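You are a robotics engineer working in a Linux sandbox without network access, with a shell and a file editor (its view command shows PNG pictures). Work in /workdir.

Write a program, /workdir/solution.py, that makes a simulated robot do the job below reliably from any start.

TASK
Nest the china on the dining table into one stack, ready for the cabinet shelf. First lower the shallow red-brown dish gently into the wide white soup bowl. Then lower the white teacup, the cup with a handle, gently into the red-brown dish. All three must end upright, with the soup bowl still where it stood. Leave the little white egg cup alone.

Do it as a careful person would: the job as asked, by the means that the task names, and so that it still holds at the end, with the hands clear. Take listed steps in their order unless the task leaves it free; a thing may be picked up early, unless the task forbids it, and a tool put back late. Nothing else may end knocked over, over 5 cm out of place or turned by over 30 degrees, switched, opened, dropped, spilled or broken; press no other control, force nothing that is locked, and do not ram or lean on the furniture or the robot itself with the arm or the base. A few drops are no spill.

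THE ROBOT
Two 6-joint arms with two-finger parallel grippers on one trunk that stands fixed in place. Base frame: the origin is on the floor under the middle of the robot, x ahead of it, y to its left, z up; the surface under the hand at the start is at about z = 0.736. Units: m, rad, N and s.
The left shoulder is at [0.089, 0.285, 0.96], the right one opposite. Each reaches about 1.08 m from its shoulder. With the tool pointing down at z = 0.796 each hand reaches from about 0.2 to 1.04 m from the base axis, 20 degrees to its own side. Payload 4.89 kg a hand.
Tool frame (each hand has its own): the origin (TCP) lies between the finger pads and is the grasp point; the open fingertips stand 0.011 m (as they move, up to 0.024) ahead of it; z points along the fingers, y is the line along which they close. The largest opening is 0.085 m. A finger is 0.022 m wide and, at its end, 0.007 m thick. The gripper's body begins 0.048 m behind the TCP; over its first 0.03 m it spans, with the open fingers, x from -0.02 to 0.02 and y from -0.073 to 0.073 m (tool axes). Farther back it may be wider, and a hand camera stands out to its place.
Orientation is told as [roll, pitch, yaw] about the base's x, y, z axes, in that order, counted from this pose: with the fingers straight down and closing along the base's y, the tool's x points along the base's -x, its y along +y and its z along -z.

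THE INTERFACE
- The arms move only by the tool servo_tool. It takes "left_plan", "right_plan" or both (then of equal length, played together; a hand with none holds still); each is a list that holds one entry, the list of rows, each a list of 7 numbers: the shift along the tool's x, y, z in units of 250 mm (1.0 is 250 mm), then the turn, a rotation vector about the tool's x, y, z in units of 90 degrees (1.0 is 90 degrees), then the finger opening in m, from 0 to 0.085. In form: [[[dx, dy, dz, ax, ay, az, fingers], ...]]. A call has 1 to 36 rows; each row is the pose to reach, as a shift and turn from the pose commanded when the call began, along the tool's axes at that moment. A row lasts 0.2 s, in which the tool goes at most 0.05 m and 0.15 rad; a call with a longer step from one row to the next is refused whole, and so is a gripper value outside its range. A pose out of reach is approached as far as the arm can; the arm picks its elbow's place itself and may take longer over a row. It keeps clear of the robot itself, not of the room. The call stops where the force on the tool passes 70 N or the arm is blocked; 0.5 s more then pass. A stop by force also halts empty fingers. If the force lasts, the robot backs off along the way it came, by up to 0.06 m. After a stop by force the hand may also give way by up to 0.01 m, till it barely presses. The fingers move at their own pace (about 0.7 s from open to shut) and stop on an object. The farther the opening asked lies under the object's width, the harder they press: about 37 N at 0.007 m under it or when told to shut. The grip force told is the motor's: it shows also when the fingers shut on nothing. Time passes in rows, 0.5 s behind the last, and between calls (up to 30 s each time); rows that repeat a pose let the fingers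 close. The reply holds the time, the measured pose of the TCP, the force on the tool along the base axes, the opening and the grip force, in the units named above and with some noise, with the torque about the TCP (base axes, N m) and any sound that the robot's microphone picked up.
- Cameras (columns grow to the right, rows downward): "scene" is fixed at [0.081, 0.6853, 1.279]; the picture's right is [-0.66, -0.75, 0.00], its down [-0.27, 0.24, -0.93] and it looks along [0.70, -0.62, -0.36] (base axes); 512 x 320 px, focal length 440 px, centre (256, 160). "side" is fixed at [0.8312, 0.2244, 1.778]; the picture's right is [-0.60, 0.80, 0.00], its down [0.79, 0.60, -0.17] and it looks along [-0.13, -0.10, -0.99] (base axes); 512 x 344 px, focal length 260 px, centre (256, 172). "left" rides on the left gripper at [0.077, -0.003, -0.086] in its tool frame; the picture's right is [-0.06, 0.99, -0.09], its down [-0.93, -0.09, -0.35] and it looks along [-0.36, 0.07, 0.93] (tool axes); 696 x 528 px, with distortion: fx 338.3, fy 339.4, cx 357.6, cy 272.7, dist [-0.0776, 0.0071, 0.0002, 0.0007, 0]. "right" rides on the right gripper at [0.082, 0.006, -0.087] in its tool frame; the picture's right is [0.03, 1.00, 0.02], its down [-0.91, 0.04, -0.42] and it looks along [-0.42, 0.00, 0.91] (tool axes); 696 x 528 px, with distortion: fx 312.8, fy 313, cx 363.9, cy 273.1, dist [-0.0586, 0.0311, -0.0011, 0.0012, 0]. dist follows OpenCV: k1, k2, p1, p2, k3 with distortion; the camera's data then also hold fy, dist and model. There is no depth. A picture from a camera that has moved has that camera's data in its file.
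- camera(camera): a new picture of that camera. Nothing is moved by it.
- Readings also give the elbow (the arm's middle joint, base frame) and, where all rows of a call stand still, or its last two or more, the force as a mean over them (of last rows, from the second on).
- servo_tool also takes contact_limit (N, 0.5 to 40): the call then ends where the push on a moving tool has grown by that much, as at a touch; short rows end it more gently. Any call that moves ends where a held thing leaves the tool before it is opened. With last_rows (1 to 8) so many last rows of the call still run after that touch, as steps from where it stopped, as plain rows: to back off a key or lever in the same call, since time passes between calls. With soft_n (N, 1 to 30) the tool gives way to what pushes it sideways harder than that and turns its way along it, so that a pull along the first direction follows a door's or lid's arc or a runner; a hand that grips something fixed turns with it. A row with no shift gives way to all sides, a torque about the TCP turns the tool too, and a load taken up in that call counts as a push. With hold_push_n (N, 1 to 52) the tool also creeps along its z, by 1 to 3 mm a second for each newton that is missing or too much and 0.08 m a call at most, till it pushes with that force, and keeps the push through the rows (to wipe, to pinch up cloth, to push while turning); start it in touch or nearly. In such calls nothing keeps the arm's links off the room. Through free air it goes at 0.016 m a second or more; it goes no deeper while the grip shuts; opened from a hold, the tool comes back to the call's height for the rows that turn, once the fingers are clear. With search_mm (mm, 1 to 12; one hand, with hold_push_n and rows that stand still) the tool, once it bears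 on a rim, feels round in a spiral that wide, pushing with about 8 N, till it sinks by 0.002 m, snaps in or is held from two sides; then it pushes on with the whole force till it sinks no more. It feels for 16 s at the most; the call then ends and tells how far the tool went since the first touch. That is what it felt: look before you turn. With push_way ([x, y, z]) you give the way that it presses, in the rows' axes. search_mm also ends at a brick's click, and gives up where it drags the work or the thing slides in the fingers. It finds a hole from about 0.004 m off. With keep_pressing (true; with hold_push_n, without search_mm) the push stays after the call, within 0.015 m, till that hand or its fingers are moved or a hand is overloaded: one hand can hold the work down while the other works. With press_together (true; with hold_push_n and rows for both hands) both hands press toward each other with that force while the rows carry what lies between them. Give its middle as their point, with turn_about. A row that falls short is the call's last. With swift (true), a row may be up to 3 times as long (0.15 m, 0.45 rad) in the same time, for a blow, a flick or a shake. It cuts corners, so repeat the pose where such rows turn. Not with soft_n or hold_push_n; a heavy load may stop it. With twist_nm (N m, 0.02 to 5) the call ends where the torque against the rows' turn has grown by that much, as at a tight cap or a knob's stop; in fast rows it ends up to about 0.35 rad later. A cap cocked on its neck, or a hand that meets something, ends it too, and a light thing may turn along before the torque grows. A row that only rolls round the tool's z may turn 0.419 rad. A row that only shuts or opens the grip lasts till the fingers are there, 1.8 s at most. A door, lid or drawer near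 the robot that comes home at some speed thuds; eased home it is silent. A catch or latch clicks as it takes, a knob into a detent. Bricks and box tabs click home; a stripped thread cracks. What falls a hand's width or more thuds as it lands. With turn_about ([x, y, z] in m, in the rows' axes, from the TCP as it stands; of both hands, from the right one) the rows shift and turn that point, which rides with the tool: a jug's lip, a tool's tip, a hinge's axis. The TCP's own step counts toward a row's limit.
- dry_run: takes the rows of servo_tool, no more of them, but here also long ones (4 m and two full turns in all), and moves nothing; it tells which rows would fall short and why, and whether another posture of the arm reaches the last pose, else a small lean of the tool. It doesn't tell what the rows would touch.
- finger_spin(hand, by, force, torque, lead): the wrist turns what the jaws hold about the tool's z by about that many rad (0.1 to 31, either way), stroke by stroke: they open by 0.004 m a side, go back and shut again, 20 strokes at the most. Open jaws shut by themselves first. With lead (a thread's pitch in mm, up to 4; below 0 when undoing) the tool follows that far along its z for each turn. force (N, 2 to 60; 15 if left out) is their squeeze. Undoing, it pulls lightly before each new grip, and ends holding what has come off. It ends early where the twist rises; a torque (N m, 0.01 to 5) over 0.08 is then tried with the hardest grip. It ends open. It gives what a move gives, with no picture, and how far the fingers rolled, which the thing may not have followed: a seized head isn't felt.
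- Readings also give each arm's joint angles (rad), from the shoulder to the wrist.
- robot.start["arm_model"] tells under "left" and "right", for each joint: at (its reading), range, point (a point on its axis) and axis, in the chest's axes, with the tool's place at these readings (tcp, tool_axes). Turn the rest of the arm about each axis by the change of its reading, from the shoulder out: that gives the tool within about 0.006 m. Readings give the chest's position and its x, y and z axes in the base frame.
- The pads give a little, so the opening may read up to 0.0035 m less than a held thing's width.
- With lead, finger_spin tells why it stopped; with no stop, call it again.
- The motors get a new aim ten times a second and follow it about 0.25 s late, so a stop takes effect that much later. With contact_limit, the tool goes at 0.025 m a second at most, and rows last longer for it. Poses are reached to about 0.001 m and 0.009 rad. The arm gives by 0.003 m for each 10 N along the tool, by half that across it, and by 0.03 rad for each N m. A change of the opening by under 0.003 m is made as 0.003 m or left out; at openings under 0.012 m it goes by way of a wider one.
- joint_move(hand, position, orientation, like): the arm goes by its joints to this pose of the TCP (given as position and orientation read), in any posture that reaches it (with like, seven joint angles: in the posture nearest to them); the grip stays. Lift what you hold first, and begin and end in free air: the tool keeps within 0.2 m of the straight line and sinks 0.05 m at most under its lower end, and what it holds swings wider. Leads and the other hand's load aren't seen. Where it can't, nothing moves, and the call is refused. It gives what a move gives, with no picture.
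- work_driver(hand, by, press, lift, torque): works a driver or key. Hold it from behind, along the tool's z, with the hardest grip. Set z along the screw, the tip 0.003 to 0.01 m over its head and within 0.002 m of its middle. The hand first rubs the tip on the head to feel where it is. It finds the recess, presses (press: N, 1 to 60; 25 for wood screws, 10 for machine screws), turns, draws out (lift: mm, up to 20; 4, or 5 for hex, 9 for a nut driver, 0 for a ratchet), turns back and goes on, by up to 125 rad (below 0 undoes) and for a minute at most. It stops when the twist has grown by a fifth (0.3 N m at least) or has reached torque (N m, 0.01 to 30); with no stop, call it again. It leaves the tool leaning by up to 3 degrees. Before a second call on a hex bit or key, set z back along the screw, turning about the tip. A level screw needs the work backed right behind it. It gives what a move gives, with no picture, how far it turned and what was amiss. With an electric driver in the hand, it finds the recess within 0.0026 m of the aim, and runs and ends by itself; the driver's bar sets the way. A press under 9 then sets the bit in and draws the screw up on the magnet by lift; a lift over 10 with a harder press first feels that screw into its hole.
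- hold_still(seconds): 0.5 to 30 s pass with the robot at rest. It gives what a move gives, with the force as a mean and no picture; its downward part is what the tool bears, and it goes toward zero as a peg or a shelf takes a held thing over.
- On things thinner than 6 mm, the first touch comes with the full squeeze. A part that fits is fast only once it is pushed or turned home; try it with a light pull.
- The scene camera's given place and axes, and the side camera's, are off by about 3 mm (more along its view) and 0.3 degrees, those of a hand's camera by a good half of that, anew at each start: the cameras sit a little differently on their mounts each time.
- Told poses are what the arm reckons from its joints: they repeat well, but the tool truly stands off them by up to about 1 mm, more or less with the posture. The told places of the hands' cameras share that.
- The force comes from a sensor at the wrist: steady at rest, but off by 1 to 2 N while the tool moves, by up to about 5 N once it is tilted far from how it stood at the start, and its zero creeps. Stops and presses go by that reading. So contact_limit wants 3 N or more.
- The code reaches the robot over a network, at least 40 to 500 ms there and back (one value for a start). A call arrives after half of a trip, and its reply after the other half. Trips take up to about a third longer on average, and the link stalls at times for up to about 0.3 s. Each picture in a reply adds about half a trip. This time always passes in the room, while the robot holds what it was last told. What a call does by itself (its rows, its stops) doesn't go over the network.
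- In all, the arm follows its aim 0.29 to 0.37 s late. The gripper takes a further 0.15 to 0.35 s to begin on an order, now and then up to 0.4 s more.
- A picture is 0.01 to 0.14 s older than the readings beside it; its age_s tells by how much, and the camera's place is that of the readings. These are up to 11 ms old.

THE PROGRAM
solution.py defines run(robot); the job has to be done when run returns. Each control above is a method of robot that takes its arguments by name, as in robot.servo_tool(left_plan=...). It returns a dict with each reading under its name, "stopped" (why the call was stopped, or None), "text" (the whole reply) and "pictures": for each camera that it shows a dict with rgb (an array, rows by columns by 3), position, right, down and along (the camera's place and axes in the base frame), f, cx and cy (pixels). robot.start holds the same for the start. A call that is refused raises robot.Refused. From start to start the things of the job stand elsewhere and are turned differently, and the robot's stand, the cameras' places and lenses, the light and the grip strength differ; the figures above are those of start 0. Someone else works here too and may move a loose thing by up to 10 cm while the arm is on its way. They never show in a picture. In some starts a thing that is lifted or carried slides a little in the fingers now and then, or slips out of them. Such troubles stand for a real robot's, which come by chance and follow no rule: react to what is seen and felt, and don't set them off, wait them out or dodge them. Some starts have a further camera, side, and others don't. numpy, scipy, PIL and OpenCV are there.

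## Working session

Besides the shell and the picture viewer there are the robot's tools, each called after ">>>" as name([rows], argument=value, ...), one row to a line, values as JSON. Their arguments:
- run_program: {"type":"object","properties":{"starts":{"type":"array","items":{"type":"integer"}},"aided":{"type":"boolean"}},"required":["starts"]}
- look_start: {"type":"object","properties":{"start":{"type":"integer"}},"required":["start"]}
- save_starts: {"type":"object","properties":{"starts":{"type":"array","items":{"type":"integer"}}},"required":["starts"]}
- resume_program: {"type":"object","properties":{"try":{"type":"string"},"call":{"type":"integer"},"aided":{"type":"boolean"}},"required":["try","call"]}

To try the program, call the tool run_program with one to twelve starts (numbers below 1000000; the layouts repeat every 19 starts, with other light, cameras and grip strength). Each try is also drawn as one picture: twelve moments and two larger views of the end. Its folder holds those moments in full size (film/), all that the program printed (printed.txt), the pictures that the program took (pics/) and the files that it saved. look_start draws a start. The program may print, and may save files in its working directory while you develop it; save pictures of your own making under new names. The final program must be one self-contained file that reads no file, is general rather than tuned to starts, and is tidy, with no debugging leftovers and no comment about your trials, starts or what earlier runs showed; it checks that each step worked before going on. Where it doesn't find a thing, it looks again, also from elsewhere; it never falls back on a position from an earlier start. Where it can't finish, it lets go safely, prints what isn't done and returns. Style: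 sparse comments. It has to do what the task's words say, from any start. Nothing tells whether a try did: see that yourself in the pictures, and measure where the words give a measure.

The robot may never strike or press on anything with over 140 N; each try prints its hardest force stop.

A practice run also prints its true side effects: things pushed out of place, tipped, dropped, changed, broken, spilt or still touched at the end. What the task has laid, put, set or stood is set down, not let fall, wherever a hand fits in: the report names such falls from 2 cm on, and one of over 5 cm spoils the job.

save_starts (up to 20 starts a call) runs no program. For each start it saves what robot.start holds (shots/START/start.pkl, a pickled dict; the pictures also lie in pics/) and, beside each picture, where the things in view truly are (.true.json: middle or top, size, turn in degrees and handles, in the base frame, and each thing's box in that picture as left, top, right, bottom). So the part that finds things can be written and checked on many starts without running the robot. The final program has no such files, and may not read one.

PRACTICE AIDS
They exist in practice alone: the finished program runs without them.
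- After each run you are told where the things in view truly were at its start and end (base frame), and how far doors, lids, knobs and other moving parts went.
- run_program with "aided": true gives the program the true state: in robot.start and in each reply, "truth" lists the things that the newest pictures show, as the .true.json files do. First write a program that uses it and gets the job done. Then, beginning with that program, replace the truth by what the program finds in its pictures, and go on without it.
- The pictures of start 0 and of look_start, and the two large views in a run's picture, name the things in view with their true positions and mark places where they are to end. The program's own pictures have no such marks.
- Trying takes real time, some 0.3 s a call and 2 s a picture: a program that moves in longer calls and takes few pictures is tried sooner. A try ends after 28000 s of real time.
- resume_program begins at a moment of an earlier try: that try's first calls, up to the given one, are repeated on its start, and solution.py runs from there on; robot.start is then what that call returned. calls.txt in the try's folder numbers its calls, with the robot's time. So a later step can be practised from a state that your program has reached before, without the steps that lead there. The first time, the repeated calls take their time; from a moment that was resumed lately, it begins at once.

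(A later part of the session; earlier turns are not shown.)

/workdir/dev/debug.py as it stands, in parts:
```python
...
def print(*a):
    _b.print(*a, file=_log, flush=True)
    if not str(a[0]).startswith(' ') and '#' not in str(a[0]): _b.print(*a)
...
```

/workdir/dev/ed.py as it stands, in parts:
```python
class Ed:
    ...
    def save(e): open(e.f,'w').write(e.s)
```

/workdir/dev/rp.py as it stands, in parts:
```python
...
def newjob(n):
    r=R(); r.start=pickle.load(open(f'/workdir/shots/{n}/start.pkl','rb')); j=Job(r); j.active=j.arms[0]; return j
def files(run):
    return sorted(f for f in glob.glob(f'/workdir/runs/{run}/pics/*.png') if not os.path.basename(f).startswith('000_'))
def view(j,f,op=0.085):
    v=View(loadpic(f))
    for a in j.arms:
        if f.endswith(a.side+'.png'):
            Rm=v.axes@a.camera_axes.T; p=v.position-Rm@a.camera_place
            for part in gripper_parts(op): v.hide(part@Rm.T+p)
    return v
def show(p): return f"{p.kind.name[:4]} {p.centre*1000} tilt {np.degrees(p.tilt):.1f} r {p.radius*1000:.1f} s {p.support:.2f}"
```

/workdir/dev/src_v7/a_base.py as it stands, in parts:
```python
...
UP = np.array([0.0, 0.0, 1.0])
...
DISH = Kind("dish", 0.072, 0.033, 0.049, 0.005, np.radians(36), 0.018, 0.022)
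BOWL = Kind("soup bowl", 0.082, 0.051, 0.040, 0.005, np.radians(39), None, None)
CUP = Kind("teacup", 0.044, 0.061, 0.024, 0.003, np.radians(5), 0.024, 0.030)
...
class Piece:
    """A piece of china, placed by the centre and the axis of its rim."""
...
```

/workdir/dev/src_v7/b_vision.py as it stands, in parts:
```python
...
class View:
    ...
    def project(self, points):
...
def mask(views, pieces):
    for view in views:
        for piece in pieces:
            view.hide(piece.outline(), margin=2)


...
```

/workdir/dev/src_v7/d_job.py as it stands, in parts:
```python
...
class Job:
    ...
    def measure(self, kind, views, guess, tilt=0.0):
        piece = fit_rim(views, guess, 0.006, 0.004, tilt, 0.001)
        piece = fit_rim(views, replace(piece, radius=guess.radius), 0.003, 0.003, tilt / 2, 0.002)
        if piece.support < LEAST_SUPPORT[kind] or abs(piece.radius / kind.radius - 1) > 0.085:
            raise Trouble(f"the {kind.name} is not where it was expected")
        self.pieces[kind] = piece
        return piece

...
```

>>> run_program(starts=[1000,1001,1002,1003,1004,1005,1006,1007,1008,1009,1010,1011])

```text
start 1000: the program ran to its end; ended at 281 s after 142 calls; force stops 0; side effects: none; picture: runs/038_start1000/film.png
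truly, at the start (base frame, m): tapas dish middle [0.669, -0.094, 0.755], turned 32.0 degrees; soup bowl top [0.82, 0.067, 0.743], turned 41.0 degrees; teacup middle [1.006, 0.015, 0.769], turned -127.0 degrees; terracotta dish top [0.669, -0.094, 0.743], turned 32.0 degrees
truly, at the end (base frame, m): tapas dish middle [0.82, 0.065, 0.776], turned 37.0 degrees; soup bowl top [0.82, 0.065, 0.743], turned 41.0 degrees; teacup middle [0.814, 0.06, 0.795], turned -123.0 degrees; terracotta dish top [0.82, 0.064, 0.764], turned 37.0 degrees
Trouble: the dish has moved.
Done: the dish stands in the soup bowl and the teacup in the dish.

start 1001: the program ran to its end; ended at 257 s after 139 calls; force stops 0; side effects: none; picture: runs/038_start1001/film.png
truly, at the start (base frame, m): tapas dish middle [0.633, 0.049, 0.755], turned 59.0 degrees; soup bowl top [0.759, 0.229, 0.743], turned 42.0 degrees; teacup middle [0.983, 0.534, 0.769], turned 113.0 degrees; terracotta dish top [0.633, 0.049, 0.743], turned 59.0 degrees; soup bowl middle [0.759, 0.229, 0.764], turned 42.0 degrees
truly, at the end (base frame, m): tapas dish middle [0.759, 0.228, 0.776], turned 53.0 degrees; soup bowl top [0.758, 0.228, 0.743], turned 44.0 degrees; teacup middle [0.757, 0.239, 0.795], turned 98.0 degrees; terracotta dish top [0.759, 0.229, 0.764], turned 53.0 degrees
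Trouble: the dish has moved.
Done: the dish stands in the soup bowl and the teacup in the dish.

start 1002: the program ran to its end; ended at 209 s after 111 calls; force stops 0; side effects: none; picture: runs/038_start1002/film.png
truly, at the start (base frame, m): tapas dish middle [0.446, -0.093, 0.759], turned 50.0 degrees; soup bowl top [0.803, 0.099, 0.746], turned 51.0 degrees; teacup middle [1.015, 0.154, 0.773], turned 26.0 degrees; terracotta dish top [0.446, -0.093, 0.746], turned 50.0 degrees; soup bowl middle [0.803, 0.099, 0.767], turned 51.0 degrees
truly, at the end (base frame, m): tapas dish middle [0.801, 0.095, 0.779], turned 41.0 degrees; soup bowl top [0.802, 0.095, 0.746], turned 52.0 degrees; teacup middle [0.811, 0.103, 0.798], turned 26.0 degrees; terracotta dish top [0.801, 0.096, 0.767], turned 41.0 degrees
Done: the dish stands in the soup bowl and the teacup in the dish.

start 1003: the program ran to its end; ended at 208 s after 109 calls; force stops 0; side effects: none; picture: runs/038_start1003/film.png
truly, at the start (base frame, m): tapas dish middle [0.672, -0.009, 0.758], turned 33.0 degrees; soup bowl top [0.82, 0.183, 0.746], turned 61.0 degrees; teacup middle [1.013, 0.134, 0.772], turned 143.0 degrees; terracotta dish top [0.672, -0.009, 0.746], turned 33.0 degrees; soup bowl middle [0.82, 0.183, 0.767], turned 61.0 degrees
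truly, at the end (base frame, m): tapas dish middle [0.822, 0.185, 0.779], turned 22.0 degrees; soup bowl top [0.822, 0.186, 0.746], turned 62.0 degrees; teacup middle [0.813, 0.192, 0.798], turned 151.0 degrees; terracotta dish top [0.823, 0.185, 0.767], turned 22.0 degrees
Done: the dish stands in the soup bowl and the teacup in the dish.

start 1004: the program ran to its end; ended at 190 s after 108 calls; force stops 0; side effects: none; picture: runs/038_start1004/film.png
truly, at the start (base frame, m): tapas dish middle [0.468, -0.019, 0.763], turned 161.0 degrees; soup bowl top [0.776, 0.232, 0.751], turned 58.0 degrees; teacup middle [0.875, 0.554, 0.777], turned 47.0 degrees; terracotta dish top [0.468, -0.019, 0.751], turned 161.0 degrees; soup bowl middle [0.776, 0.232, 0.772], turned 58.0 degrees
truly, at the end (base frame, m): tapas dish middle [0.775, 0.229, 0.784], turned 166.0 degrees; soup bowl top [0.775, 0.229, 0.751], turned 57.0 degrees; teacup middle [0.777, 0.238, 0.803], turned 52.0 degrees; terracotta dish top [0.775, 0.229, 0.772], turned 166.0 degrees
Done: the dish stands in the soup bowl and the teacup in the dish.

start 1005: the program ran to its end; ended at 260 s after 120 calls; force stops 0; side effects: none; picture: runs/038_start1005/film.png
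truly, at the start (base frame, m): tapas dish middle [0.473, -0.105, 0.749], turned 7.0 degrees; soup bowl top [0.82, 0.118, 0.737], turned 55.0 degrees; teacup middle [1.034, 0.165, 0.763], turned 57.0 degrees; terracotta dish top [0.473, -0.105, 0.737], turned 7.0 degrees; soup bowl middle [0.82, 0.118, 0.758], turned 55.0 degrees
truly, at the end (base frame, m): tapas dish middle [0.821, 0.117, 0.77], turned 5.0 degrees; soup bowl top [0.821, 0.116, 0.737], turned 53.0 degrees; teacup middle [0.827, 0.124, 0.79], turned 59.0 degrees; terracotta dish top [0.822, 0.117, 0.758], turned 5.0 degrees
Done: the dish stands in the soup bowl and the teacup in the dish.

start 1006: the program ran to its end; ended at 233 s after 109 calls; force stops 0; side effects: none; picture: runs/038_start1006/film.png
truly, at the start (base frame, m): tapas dish middle [0.456, -0.155, 0.753], turned -97.0 degrees; soup bowl top [0.824, 0.028, 0.741], turned 54.0 degrees; teacup middle [1.024, 0.085, 0.767], turned 44.0 degrees; terracotta dish top [0.456, -0.155, 0.741], turned -97.0 degrees
truly, at the end (base frame, m): tapas dish middle [0.824, 0.034, 0.774], turned -83.0 degrees; soup bowl top [0.824, 0.035, 0.741], turned 53.0 degrees; teacup middle [0.831, 0.044, 0.793], turned 51.0 degrees; terracotta dish top [0.824, 0.034, 0.762], turned -83.0 degrees
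Done: the dish stands in the soup bowl and the teacup in the dish.

start 1007: the program ran to its end; ended at 225 s after 99 calls; force stops 0; side effects: none; picture: runs/038_start1007/film.png
truly, at the start (base frame, m): tapas dish middle [0.667, -0.042, 0.753], turned 40.0 degrees; soup bowl top [0.794, 0.139, 0.741], turned 55.0 degrees; teacup middle [0.998, 0.38, 0.767], turned -40.0 degrees; terracotta dish top [0.667, -0.042, 0.741], turned 40.0 degrees; soup bowl middle [0.794, 0.139, 0.762], turned 55.0 degrees
truly, at the end (base frame, m): tapas dish middle [0.795, 0.135, 0.773], turned 45.0 degrees; soup bowl top [0.795, 0.135, 0.741], turned 55.0 degrees; teacup middle [0.801, 0.132, 0.792], turned -43.0 degrees; terracotta dish top [0.795, 0.134, 0.761], turned 45.0 degrees
Done: the dish stands in the soup bowl and the teacup in the dish.

start 1008: the program ran to its end; ended at 334 s after 144 calls; force stops 0; side effects: none; picture: runs/038_start1008/film.png
truly, at the start (base frame, m): tapas dish middle [0.492, -0.118, 0.762], turned 138.0 degrees; soup bowl top [0.823, 0.085, 0.75], turned 54.0 degrees; teacup middle [1.039, 0.13, 0.776], turned 57.0 degrees; terracotta dish top [0.492, -0.118, 0.75], turned 138.0 degrees; soup bowl middle [0.823, 0.085, 0.771], turned 54.0 degrees
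truly, at the end (base frame, m): tapas dish middle [0.823, 0.084, 0.783], turned 141.0 degrees; soup bowl top [0.823, 0.083, 0.75], turned 52.0 degrees; teacup middle [0.828, 0.091, 0.803], turned 58.0 degrees; terracotta dish top [0.824, 0.084, 0.771], turned 141.0 degrees
Trouble: the dish has moved.
Done: the dish stands in the soup bowl and the teacup in the dish.

start 1009: the program ran to its end; ended at 304 s after 145 calls; force stops 0; side effects: none; picture: runs/038_start1009/film.png
truly, at the start (base frame, m): tapas dish middle [0.47, -0.083, 0.754], turned 127.0 degrees; soup bowl top [0.809, 0.079, 0.742], turned 51.0 degrees; teacup middle [1.096, 0.319, 0.768], turned 112.0 degrees; terracotta dish top [0.47, -0.083, 0.742], turned 127.0 degrees; soup bowl middle [0.809, 0.079, 0.763], turned 51.0 degrees
truly, at the end (base frame, m): tapas dish middle [0.809, 0.078, 0.775], turned 139.0 degrees; soup bowl top [0.809, 0.078, 0.742], turned 50.0 degrees; teacup middle [0.809, 0.088, 0.794], turned 77.0 degrees; terracotta dish top [0.809, 0.078, 0.763], turned 139.0 degrees
Trouble: the dish has moved.
Done: the dish stands in the soup bowl and the teacup in the dish.

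start 1010: the program ran to its end; ended at 300 s after 130 calls; force stops 0; side effects: none; picture: runs/038_start1010/film.png
truly, at the start (base frame, m): tapas dish middle [0.406, -0.142, 0.752], turned 19.0 degrees; soup bowl top [0.766, 0.079, 0.74], turned 44.0 degrees; teacup middle [1.039, 0.34, 0.766], turned 62.0 degrees; terracotta dish top [0.406, -0.142, 0.74], turned 19.0 degrees; soup bowl middle [0.766, 0.079, 0.761], turned 44.0 degrees
truly, at the end (base frame, m): tapas dish middle [0.766, 0.079, 0.773], turned 21.0 degrees; soup bowl top [0.766, 0.08, 0.74], turned 44.0 degrees; teacup middle [0.768, 0.09, 0.792], turned 59.0 degrees; terracotta dish top [0.767, 0.079, 0.761], turned 21.0 degrees
Trouble: the dish has moved.
Done: the dish stands in the soup bowl and the teacup in the dish.

start 1011: the program ran to its end; ended at 222 s after 109 calls; force stops 0; side effects: none; picture: runs/038_start1011/film.png
truly, at the start (base frame, m): tapas dish middle [0.515, -0.123, 0.758], turned -27.0 degrees; soup bowl top [0.796, 0.138, 0.746], turned 67.0 degrees; teacup middle [1.002, 0.224, 0.772], turned 47.0 degrees; terracotta dish top [0.515, -0.123, 0.746], turned -27.0 degrees; soup bowl middle [0.796, 0.138, 0.767], turned 67.0 degrees
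truly, at the end (base frame, m): tapas dish middle [0.798, 0.14, 0.78], turned -22.0 degrees; soup bowl top [0.798, 0.141, 0.746], turned 68.0 degrees; teacup middle [0.804, 0.15, 0.799], turned 47.0 degrees; terracotta dish top [0.798, 0.14, 0.768], turned -22.0 degrees
Done: the dish stands in the soup bowl and the teacup in the dish.
```

```bash
cd /workdir && cat > dev/ends.py <<'E'
import sys,glob
from PIL import Image, ImageDraw
fs=sorted(f for p in sys.argv[2:] for f in glob.glob(f'runs/{p}_*/film.png'))
W,H=400,250
out=Image.new('RGB',(4*W,((len(fs)+3)//4)*H))
for i,f in enumerate(fs):
    im=Image.open(f).convert('RGB').crop((0,750,400,1000))
    ImageDraw.Draw(im).text((4,4),f.split('/')[1],fill=(255,0,0))
    out.paste(im,((i%4)*W,(i//4)*H))
out.save(sys.argv[1])
E
python3 - <<'E'
import glob
from PIL import Image, ImageDraw
fs=[sorted(glob.glob(d+'/film/*.png'))[-1] for d in sorted(glob.glob('/workdir/runs/03[678]_*'))]
print(Image.open(fs[0]).size,len(fs))
W,H=260,200
out=Image.new('RGB',(6*W,4*H))
for i,f in enumerate(fs):
    im=Image.open(f).convert('RGB'); w,h=im.size
    im=im.crop((int(w*.2),int(h*.5),int(w*.2)+int(h*.5*W/H),h)).resize((W,H),Image.LANCZOS)
    ImageDraw.Draw(im).text((4,H-14),f.split('/')[3],fill=(255,0,0))
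    out.paste(im,((i%6)*W,(i//6)*H))
out.save('/workdir/dev/ends_v7.png')
E
```

```text
(640, 400) 24
```

View /workdir/dev/ends_v7.png

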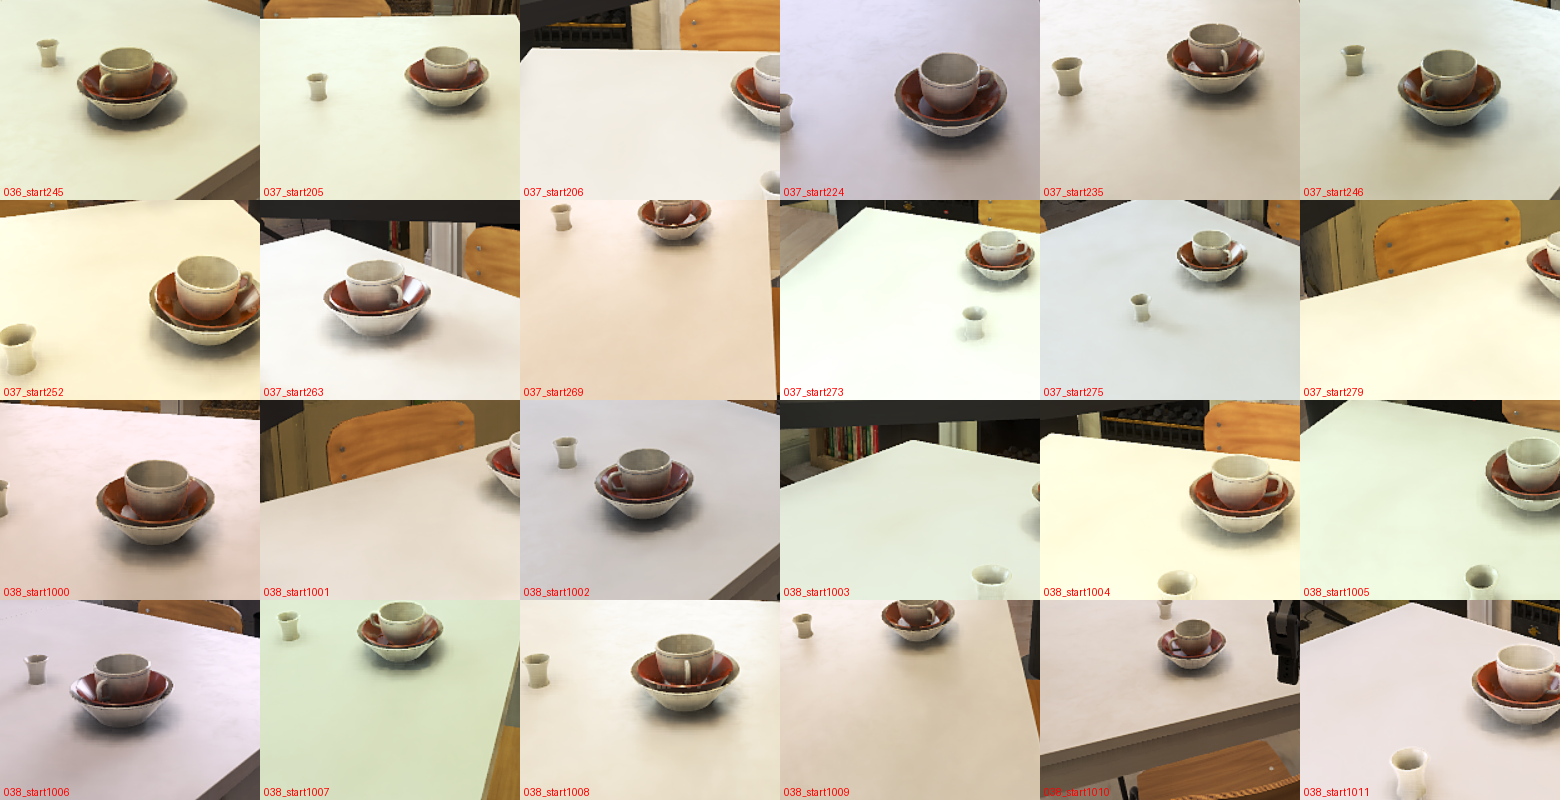

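>>> run_program(starts=[1012,1013,1014,1015,1016,1017,1018,1019,1020,1021,1022,1023])

```text
start 1012: the program ran to its end; ended at 245 s after 113 calls; force stops 0; side effects: none; picture: runs/039_start1012/film.png
truly, at the start (base frame, m): tapas dish middle [0.67, -0.118, 0.753], turned 57.0 degrees; soup bowl top [0.842, 0.049, 0.741], turned 27.0 degrees; teacup middle [1.001, -0.029, 0.767], turned 131.0 degrees; terracotta dish top [0.67, -0.118, 0.741], turned 57.0 degrees; soup bowl middle [0.842, 0.049, 0.762], turned 27.0 degrees
truly, at the end (base frame, m): tapas dish middle [0.841, 0.05, 0.775], turned 74.0 degrees; soup bowl top [0.841, 0.051, 0.741], turned 28.0 degrees; teacup middle [0.835, 0.059, 0.793], turned 124.0 degrees; terracotta dish top [0.841, 0.049, 0.763], turned 74.0 degrees
Done: the dish stands in the soup bowl and the teacup in the dish.

start 1013: the program ran to its end; ended at 249 s after 108 calls; force stops 0; side effects: none; picture: runs/039_start1013/film.png
truly, at the start (base frame, m): tapas dish middle [0.624, 0.04, 0.752], turned 18.0 degrees; soup bowl top [0.847, 0.075, 0.74], turned 20.0 degrees; teacup middle [0.956, -0.089, 0.766], turned 89.0 degrees; terracotta dish top [0.624, 0.04, 0.74], turned 18.0 degrees; soup bowl middle [0.847, 0.075, 0.761], turned 20.0 degrees; egg cup middle [0.881, -0.155, 0.757], turned -32.0 degrees
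truly, at the end (base frame, m): tapas dish middle [0.846, 0.075, 0.774], turned 22.0 degrees; soup bowl top [0.846, 0.074, 0.74], turned 21.0 degrees; teacup middle [0.841, 0.081, 0.793], turned 92.0 degrees; terracotta dish top [0.846, 0.075, 0.762], turned 22.0 degrees
Done: the dish stands in the soup bowl and the teacup in the dish.

start 1014: the program ran to its end; ended at 288 s after 145 calls; force stops 0; side effects: none; picture: runs/039_start1014/film.png
truly, at the start (base frame, m): tapas dish middle [0.483, -0.155, 0.76], turned 33.0 degrees; soup bowl top [0.795, 0.104, 0.748], turned 50.0 degrees; teacup middle [1.029, 0.186, 0.774], turned 58.0 degrees; terracotta dish top [0.483, -0.155, 0.748], turned 33.0 degrees; soup bowl middle [0.795, 0.104, 0.769], turned 50.0 degrees
truly, at the end (base frame, m): tapas dish middle [0.791, 0.105, 0.78], turned 18.0 degrees; soup bowl top [0.79, 0.105, 0.748], turned 51.0 degrees; teacup middle [0.798, 0.114, 0.8], turned 57.0 degrees; terracotta dish top [0.791, 0.105, 0.768], turned 18.0 degrees
Trouble: the dish has moved.
Done: the dish stands in the soup bowl and the teacup in the dish.

start 1015: the program ran to its end; ended at 277 s after 115 calls; force stops 0; side effects: none; picture: runs/039_start1015/film.png
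truly, at the start (base frame, m): tapas dish middle [0.426, -0.133, 0.752], turned 42.0 degrees; soup bowl top [0.778, 0.076, 0.74], turned 35.0 degrees; teacup middle [0.998, 0.136, 0.766], turned 36.0 degrees; terracotta dish top [0.426, -0.133, 0.74], turned 42.0 degrees; soup bowl middle [0.778, 0.076, 0.761], turned 35.0 degrees
truly, at the end (base frame, m): tapas dish middle [0.777, 0.077, 0.774], turned 38.0 degrees; soup bowl top [0.778, 0.076, 0.74], turned 37.0 degrees; teacup middle [0.783, 0.083, 0.793], turned 35.0 degrees; terracotta dish top [0.777, 0.078, 0.762], turned 38.0 degrees
Done: the dish stands in the soup bowl and the teacup in the dish.

start 1016: the program ran to its end; ended at 187 s after 108 calls; force stops 0; side effects: none; picture: runs/039_start1016/film.png
truly, at the start (base frame, m): tapas dish middle [0.6, -0.013, 0.756], turned 65.0 degrees; soup bowl top [0.757, 0.157, 0.743], turned 60.0 degrees; teacup middle [0.955, 0.42, 0.77], turned 51.0 degrees; terracotta dish top [0.6, -0.013, 0.743], turned 65.0 degrees; soup bowl middle [0.757, 0.157, 0.764], turned 60.0 degrees
truly, at the end (base frame, m): tapas dish middle [0.755, 0.155, 0.777], turned 61.0 degrees; soup bowl top [0.757, 0.155, 0.743], turned 60.0 degrees; teacup middle [0.77, 0.166, 0.798], turned 46.0 degrees; terracotta dish top [0.755, 0.155, 0.765], turned 61.0 degrees
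Done: the dish stands in the soup bowl and the teacup in the dish.

start 1017: the program ran to its end; ended at 304 s after 146 calls; force stops 0; side effects: none; picture: runs/039_start1017/film.png
truly, at the start (base frame, m): tapas dish middle [0.48, -0.155, 0.759], turned 18.0 degrees; soup bowl top [0.842, 0.06, 0.747], turned 24.0 degrees; teacup middle [1.029, -0.013, 0.773], turned -62.0 degrees; terracotta dish top [0.48, -0.155, 0.747], turned 18.0 degrees; soup bowl middle [0.842, 0.06, 0.768], turned 24.0 degrees
truly, at the end (base frame, m): tapas dish middle [0.843, 0.061, 0.78], turned 12.0 degrees; soup bowl top [0.843, 0.06, 0.747], turned 23.0 degrees; teacup middle [0.853, 0.054, 0.799], turned -54.0 degrees; terracotta dish top [0.843, 0.061, 0.768], turned 12.0 degrees
Trouble: the dish has moved.
Done: the dish stands in the soup bowl and the teacup in the dish.

start 1018: the program ran to its end; ended at 274 s after 143 calls; force stops 0; side effects: none; picture: runs/039_start1018/film.png
truly, at the start (base frame, m): tapas dish middle [0.426, -0.139, 0.764], turned 122.0 degrees; soup bowl top [0.776, 0.1, 0.752], turned 26.0 degrees; teacup middle [0.981, 0.38, 0.778], turned -170.0 degrees; terracotta dish top [0.426, -0.139, 0.752], turned 122.0 degrees; egg cup middle [0.928, -0.09, 0.77], turned 38.0 degrees; soup bowl middle [0.776, 0.1, 0.773], turned 26.0 degrees
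truly, at the end (base frame, m): tapas dish middle [0.774, 0.1, 0.786], turned 114.0 degrees; soup bowl top [0.773, 0.1, 0.752], turned 27.0 degrees; teacup middle [0.76, 0.102, 0.804], turned -162.0 degrees; terracotta dish top [0.775, 0.1, 0.774], turned 114.0 degrees
Trouble: the dish has moved.
Done: the dish stands in the soup bowl and the teacup in the dish.

start 1019: the program ran to its end; ended at 298 s after 161 calls; force stops 0; side effects: none; picture: runs/039_start1019/film.png
truly, at the start (base frame, m): tapas dish middle [0.669, -0.094, 0.755], turned 32.0 degrees; soup bowl top [0.82, 0.067, 0.743], turned 41.0 degrees; teacup middle [1.006, 0.015, 0.769], turned -127.0 degrees; terracotta dish top [0.669, -0.094, 0.743], turned 32.0 degrees; soup bowl middle [0.82, 0.067, 0.764], turned 41.0 degrees
truly, at the end (base frame, m): tapas dish middle [0.822, 0.068, 0.776], turned 40.0 degrees; soup bowl top [0.821, 0.069, 0.743], turned 40.0 degrees; teacup middle [0.817, 0.061, 0.795], turned -125.0 degrees; terracotta dish top [0.822, 0.068, 0.764], turned 40.0 degrees
Trouble: the right arm was stopped: stopped in row 9 (right hand): the held thing left the tool; the commanded pose is now the measured one.
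Done: the dish stands in the soup bowl and the teacup in the dish.

start 1020: the program ran to its end; ended at 234 s after 109 calls; force stops 0; side effects: none; picture: runs/039_start1020/film.png
truly, at the start (base frame, m): tapas dish middle [0.633, 0.049, 0.755], turned 59.0 degrees; soup bowl top [0.759, 0.229, 0.743], turned 42.0 degrees; teacup middle [0.983, 0.534, 0.769], turned 113.0 degrees; terracotta dish top [0.633, 0.049, 0.743], turned 59.0 degrees; soup bowl middle [0.759, 0.229, 0.764], turned 42.0 degrees
truly, at the end (base frame, m): tapas dish middle [0.755, 0.23, 0.776], turned 47.0 degrees; soup bowl top [0.755, 0.23, 0.743], turned 42.0 degrees; teacup middle [0.747, 0.239, 0.795], turned 107.0 degrees; terracotta dish top [0.755, 0.229, 0.764], turned 47.0 degrees
Done: the dish stands in the soup bowl and the teacup in the dish.

start 1021: the program ran to its end; ended at 219 s after 111 calls; force stops 0; side effects: none; picture: runs/039_start1021/film.png
truly, at the start (base frame, m): tapas dish middle [0.446, -0.093, 0.759], turned 50.0 degrees; soup bowl top [0.803, 0.099, 0.746], turned 51.0 degrees; teacup middle [1.015, 0.154, 0.773], turned 26.0 degrees; terracotta dish top [0.446, -0.093, 0.746], turned 50.0 degrees; soup bowl middle [0.803, 0.099, 0.767], turned 51.0 degrees; egg cup middle [0.946, -0.083, 0.765], turned 5.0 degrees
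truly, at the end (base frame, m): tapas dish middle [0.803, 0.096, 0.779], turned 41.0 degrees; soup bowl top [0.803, 0.096, 0.746], turned 51.0 degrees; teacup middle [0.812, 0.103, 0.798], turned 26.0 degrees; terracotta dish top [0.803, 0.096, 0.767], turned 41.0 degrees
Done: the dish stands in the soup bowl and the teacup in the dish.

start 1022: the program ran to its end; ended at 351 s after 156 calls; force stops 0; side effects: none; picture: runs/039_start1022/film.png
truly, at the start (base frame, m): tapas dish middle [0.672, -0.009, 0.758], turned 33.0 degrees; soup bowl top [0.82, 0.182, 0.746], turned 61.0 degrees; teacup middle [1.013, 0.134, 0.772], turned 143.0 degrees; terracotta dish top [0.672, -0.009, 0.746], turned 33.0 degrees; soup bowl middle [0.82, 0.182, 0.767], turned 61.0 degrees
truly, at the end (base frame, m): tapas dish middle [0.819, 0.182, 0.779], turned 46.0 degrees; soup bowl top [0.819, 0.182, 0.746], turned 61.0 degrees; teacup middle [0.81, 0.182, 0.798], turned 140.0 degrees; terracotta dish top [0.819, 0.182, 0.767], turned 46.0 degrees
Trouble: the dish has moved.
Done: the dish stands in the soup bowl and the teacup in the dish.

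start 1023: the program ran to its end; ended at 181 s after 96 calls; force stops 0; side effects: none; picture: runs/039_start1023/film.png
truly, at the start (base frame, m): tapas dish middle [0.468, -0.019, 0.763], turned 161.0 degrees; soup bowl top [0.776, 0.232, 0.751], turned 58.0 degrees; teacup middle [0.875, 0.554, 0.777], turned 47.0 degrees; terracotta dish top [0.468, -0.019, 0.751], turned 161.0 degrees; soup bowl middle [0.776, 0.232, 0.772], turned 58.0 degrees
truly, at the end (base frame, m): tapas dish middle [0.777, 0.236, 0.784], turned 176.0 degrees; soup bowl top [0.776, 0.236, 0.751], turned 57.0 degrees; teacup middle [0.787, 0.245, 0.803], turned 48.0 degrees; terracotta dish top [0.777, 0.236, 0.772], turned 176.0 degrees
Done: the dish stands in the soup bowl and the teacup in the dish.
```

View /workdir/runs/039_start1019/film.png

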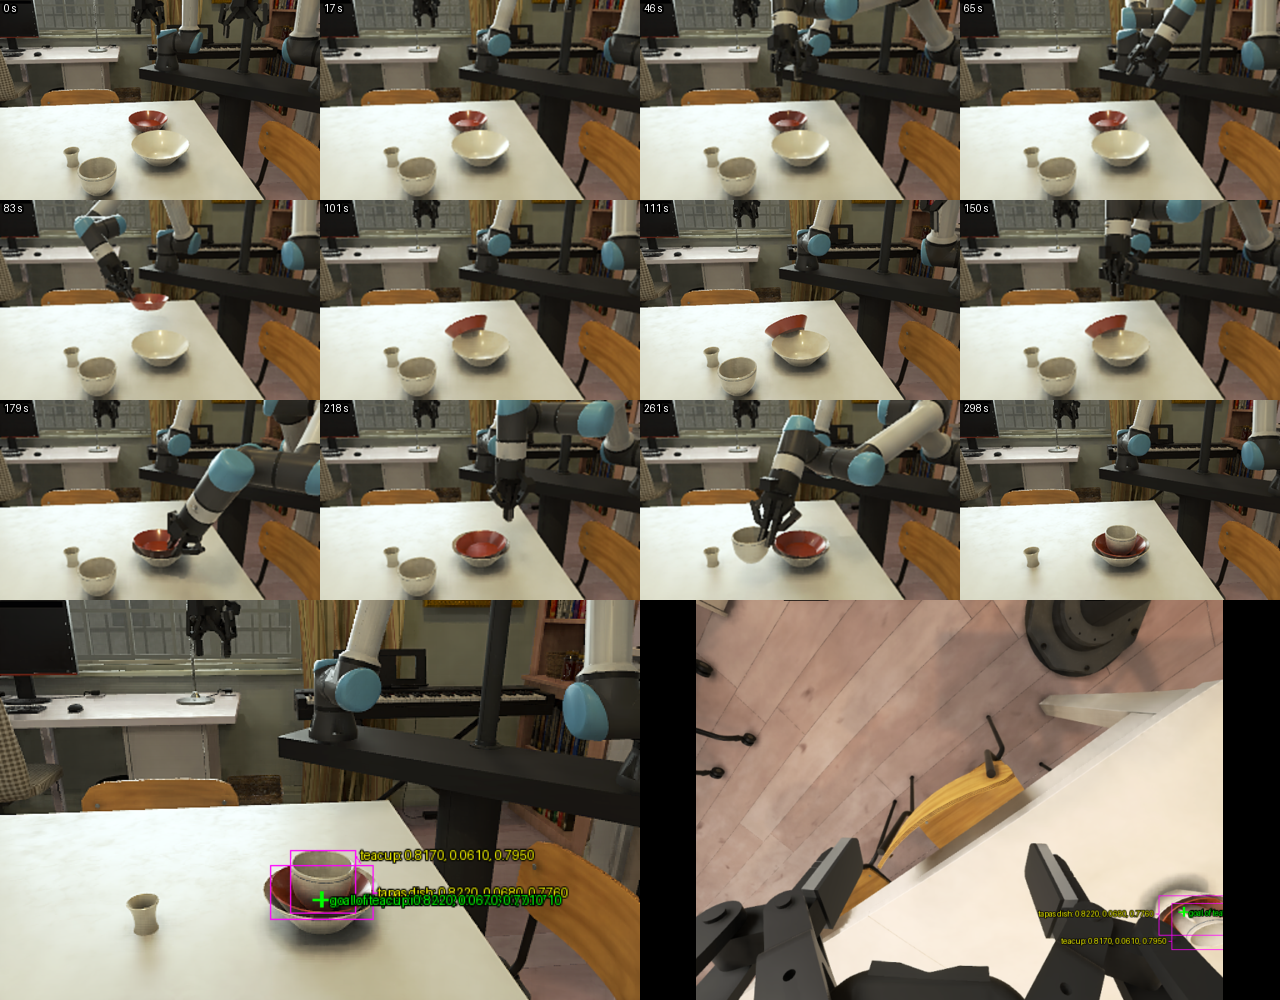

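View /workdir/runs/039_start1016/film.png

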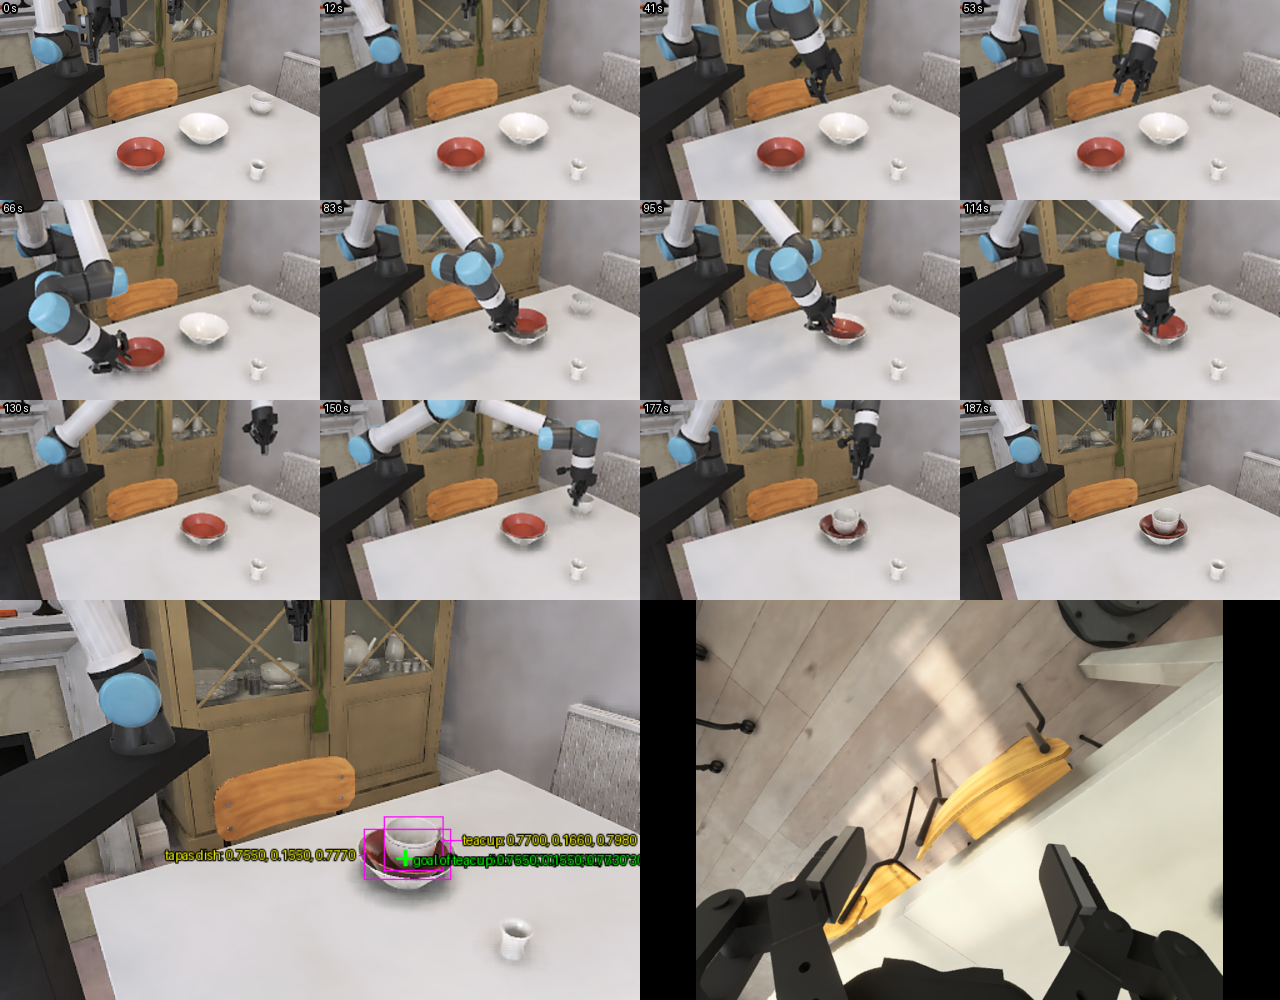

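```bash
cd /workdir; cut -c1-200 runs/039_start1019/calls.txt | sed -n 28,52p; ls runs/039_start1016/pics | grep png; cut -c1-200 runs/039_start1016/calls.txt | tail -32; cat dev/rp.py
```

```text
28 67.0 s servo_tool
29 67.1 s camera
30 70.8 s servo_tool
31 70.9 s camera
32 73.0 s servo_tool
33 73.1 s camera
34 74.4 s servo_tool
35 77.6 s servo_tool
36 77.7 s camera
37 80.0 s servo_tool
38 82.9 s servo_tool
39 83.0 s camera
40 84.3 s servo_tool
41 85.9 s servo_tool
42 86.0 s camera
43 88.6 s servo_tool
44 92.4 s servo_tool
45 92.5 s camera
46 95.6 s servo_tool
47 95.7 s camera
48 98.2 s servo_tool
49 98.3 s camera
50 101.2 s servo_tool
51 104.7 s servo_tool
52 104.8 s camera
000_left.png
000_right.png
000_scene.png
000_side.png
003_right.png
006_right.png
008_right.png
012_left.png
015_left.png
017_left.png
018_scene.png
019_side.png
022_left.png
024_left.png
027_left.png
029_left.png
032_left.png
034_left.png
037_left.png
039_left.png
043_left.png
047_left.png
050_left.png
053_left.png
056_left.png
068_left.png
071_left.png
073_left.png
075_left.png
083_left.png
086_left.png
088_left.png
090_left.png
093_left.png
095_left.png
098_left.png
100_left.png
103_left.png
107_left.png
109_left.png
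112_left.png
115_left.png
124_left.png
127_left.png
129_left.png
77 134.3 s camera
78 140.9 s servo_tool
79 141.0 s camera
80 142.7 s servo_tool
81 142.7 s camera
82 144.0 s servo_tool
83 147.1 s servo_tool
84 147.2 s camera
85 149.7 s servo_tool
86 152.2 s servo_tool
87 152.3 s camera
88 155.0 s servo_tool
89 155.1 s camera
90 157.8 s servo_tool
91 157.8 s camera
92 159.2 s servo_tool
93 161.4 s servo_tool
94 161.4 s camera
95 162.8 s servo_tool
96 164.3 s servo_tool
97 166.6 s servo_tool
98 168.9 s servo_tool
99 171.5 s servo_tool
100 172.6 s servo_tool
101 174.4 s servo_tool
102 174.4 s camera
103 177.5 s servo_tool
104 177.5 s camera
105 180.2 s servo_tool
106 180.2 s camera
107 185.8 s servo_tool
108 187.0 s servo_tool
# offline views for unaided runs (needs shots/START)
exec(open('/workdir/dev/off.py').read())
import pickle
class R: Refused=Exception
def newjob(n):
    r=R(); r.start=pickle.load(open(f'/workdir/shots/{n}/start.pkl','rb')); j=Job(r); j.active=j.arms[0]; return j
def files(run):
    return sorted(f for f in glob.glob(f'/workdir/runs/{run}/pics/*.png') if not os.path.basename(f).startswith('000_'))
def view(j,f,op=0.085):
    v=View(loadpic(f))
    for a in j.arms:
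        if f.endswith(a.side+'.png'):
            Rm=v.axes@a.camera_axes.T; p=v.position-Rm@a.camera_place
            for part in gripper_parts(op): v.hide(part@Rm.T+p)
    return v
def show(p): return f"{p.kind.name[:4]} {p.centre*1000} tilt {np.degrees(p.tilt):.1f} r {p.radius*1000:.1f} s {p.support:.2f}"
```

>>> save_starts(starts=[1016])

```text
shots/1016: start.pkl, pics/000_scene.true.json, pics/000_right.true.json, pics/000_left.true.json, pics/000_side.true.json
```

```bash
cd /workdir && cat > dev/t_end.py <<'E'
exec(open('/workdir/dev/rp.py').read())
import sys
np.set_printoptions(precision=1,suppress=True)
j=newjob(1016)
fs=files('039_start1016')[-3:]
vs=[view(j,f,0.024) for f in fs]
for kind,c in ((CUP,[0.763,0.159,0.830]),(DISH,[0.755,0.155,0.797]),(BOWL,[0.757,0.155,0.794])):
    p=j.measure(kind,vs,Piece(kind,np.array(c),UP,kind.radius),0.0 if kind is BOWL else 0.15)
    print(show(p), p.axis*100); mask(vs,[p])
from PIL import Image
out=Image.new('RGB',(3*480,420))
for i,(f,v) in enumerate(zip(fs,vs)):
    u=v.project(np.array([[0.757,0.155,0.8]]))[0]
    out.paste(Image.open(f).crop((int(u[0]-160),int(u[1]-140),int(u[0]+160),int(u[1]+140))).resize((480,420)),(i*480,0))
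out.save('/workdir/dev/end1016.png')
E
python3 dev/t_end.py
```

```text
teac [763.2 156.3 827.8] tilt 1.9 r 43.9 s 0.60 [-0.4 -3.3 99.9]
dish [758.1 155.1 789.7] tilt 4.3 r 72.2 s 0.90 [ 6.7  3.4 99.7]
soup [758.3 155.4 789.7] tilt 0.0 r 80.1 s 0.60 [  0.   0. 100.]
```

View /workdir/dev/end1016.png

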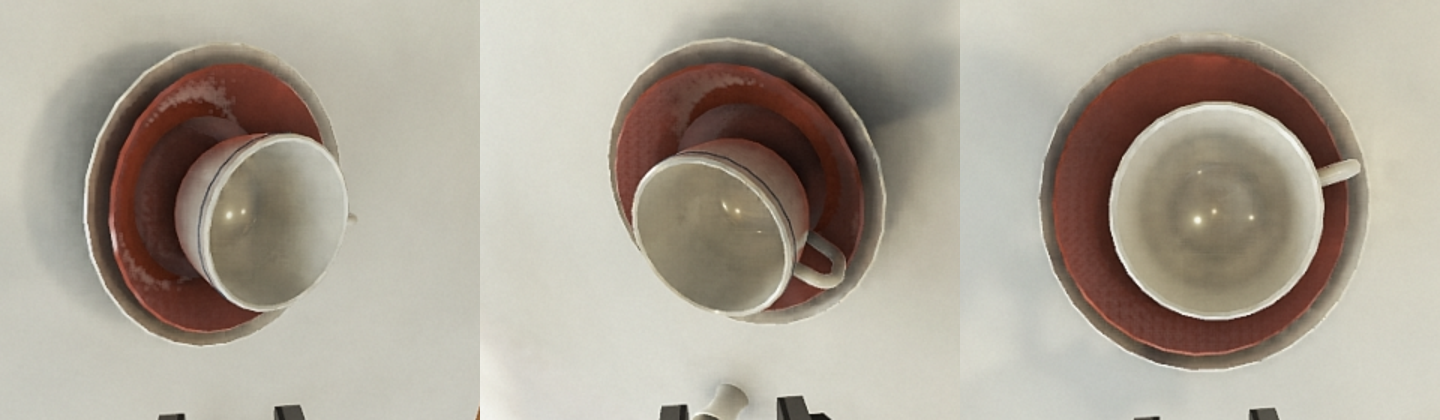

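```bash
cd /workdir && cmp solution.py runs/039_start1023/solution.py && cmp solution.py runs/036_start245/solution.py && echo same; grep -nE "^(import|from) |#|truth|open\(|print\(" solution.py; cat runs/03[6-9]_*/printed.txt | cut -c1-110 | sort | uniq -c
```

```text
same
7:from collections import namedtuple
8:from dataclasses import dataclass, replace
9:from itertools import product
10:from operator import itemgetter
12:import cv2
13:import numpy as np
14:from scipy.spatial.transform import Rotation
25:# Nominal sizes; rims are measured anew. The flare is the wall's lean at the rim.
204:            # Taking off the coarse slope removes shading, but leaves an echo beside strong edges.
1000:            # Off centre and higher, which leaves room for the outer finger.
1165:        print(f"Trouble: {trouble}.")
1174:            print("Done: the dish stands in the soup bowl and the teacup in the dish.")
1179:            print(f"Not done: the {kind.name} is not known to stand in the {UNDER[kind].name}.")
     36 Done: the dish stands in the soup bowl and the teacup in the dish.
     13 Trouble: the dish has moved.
      1 Trouble: the right arm was stopped: stopped in row 9 (right hand): the held thing left the tool; the commanded
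      1 Trouble: the teacup has moved.
```

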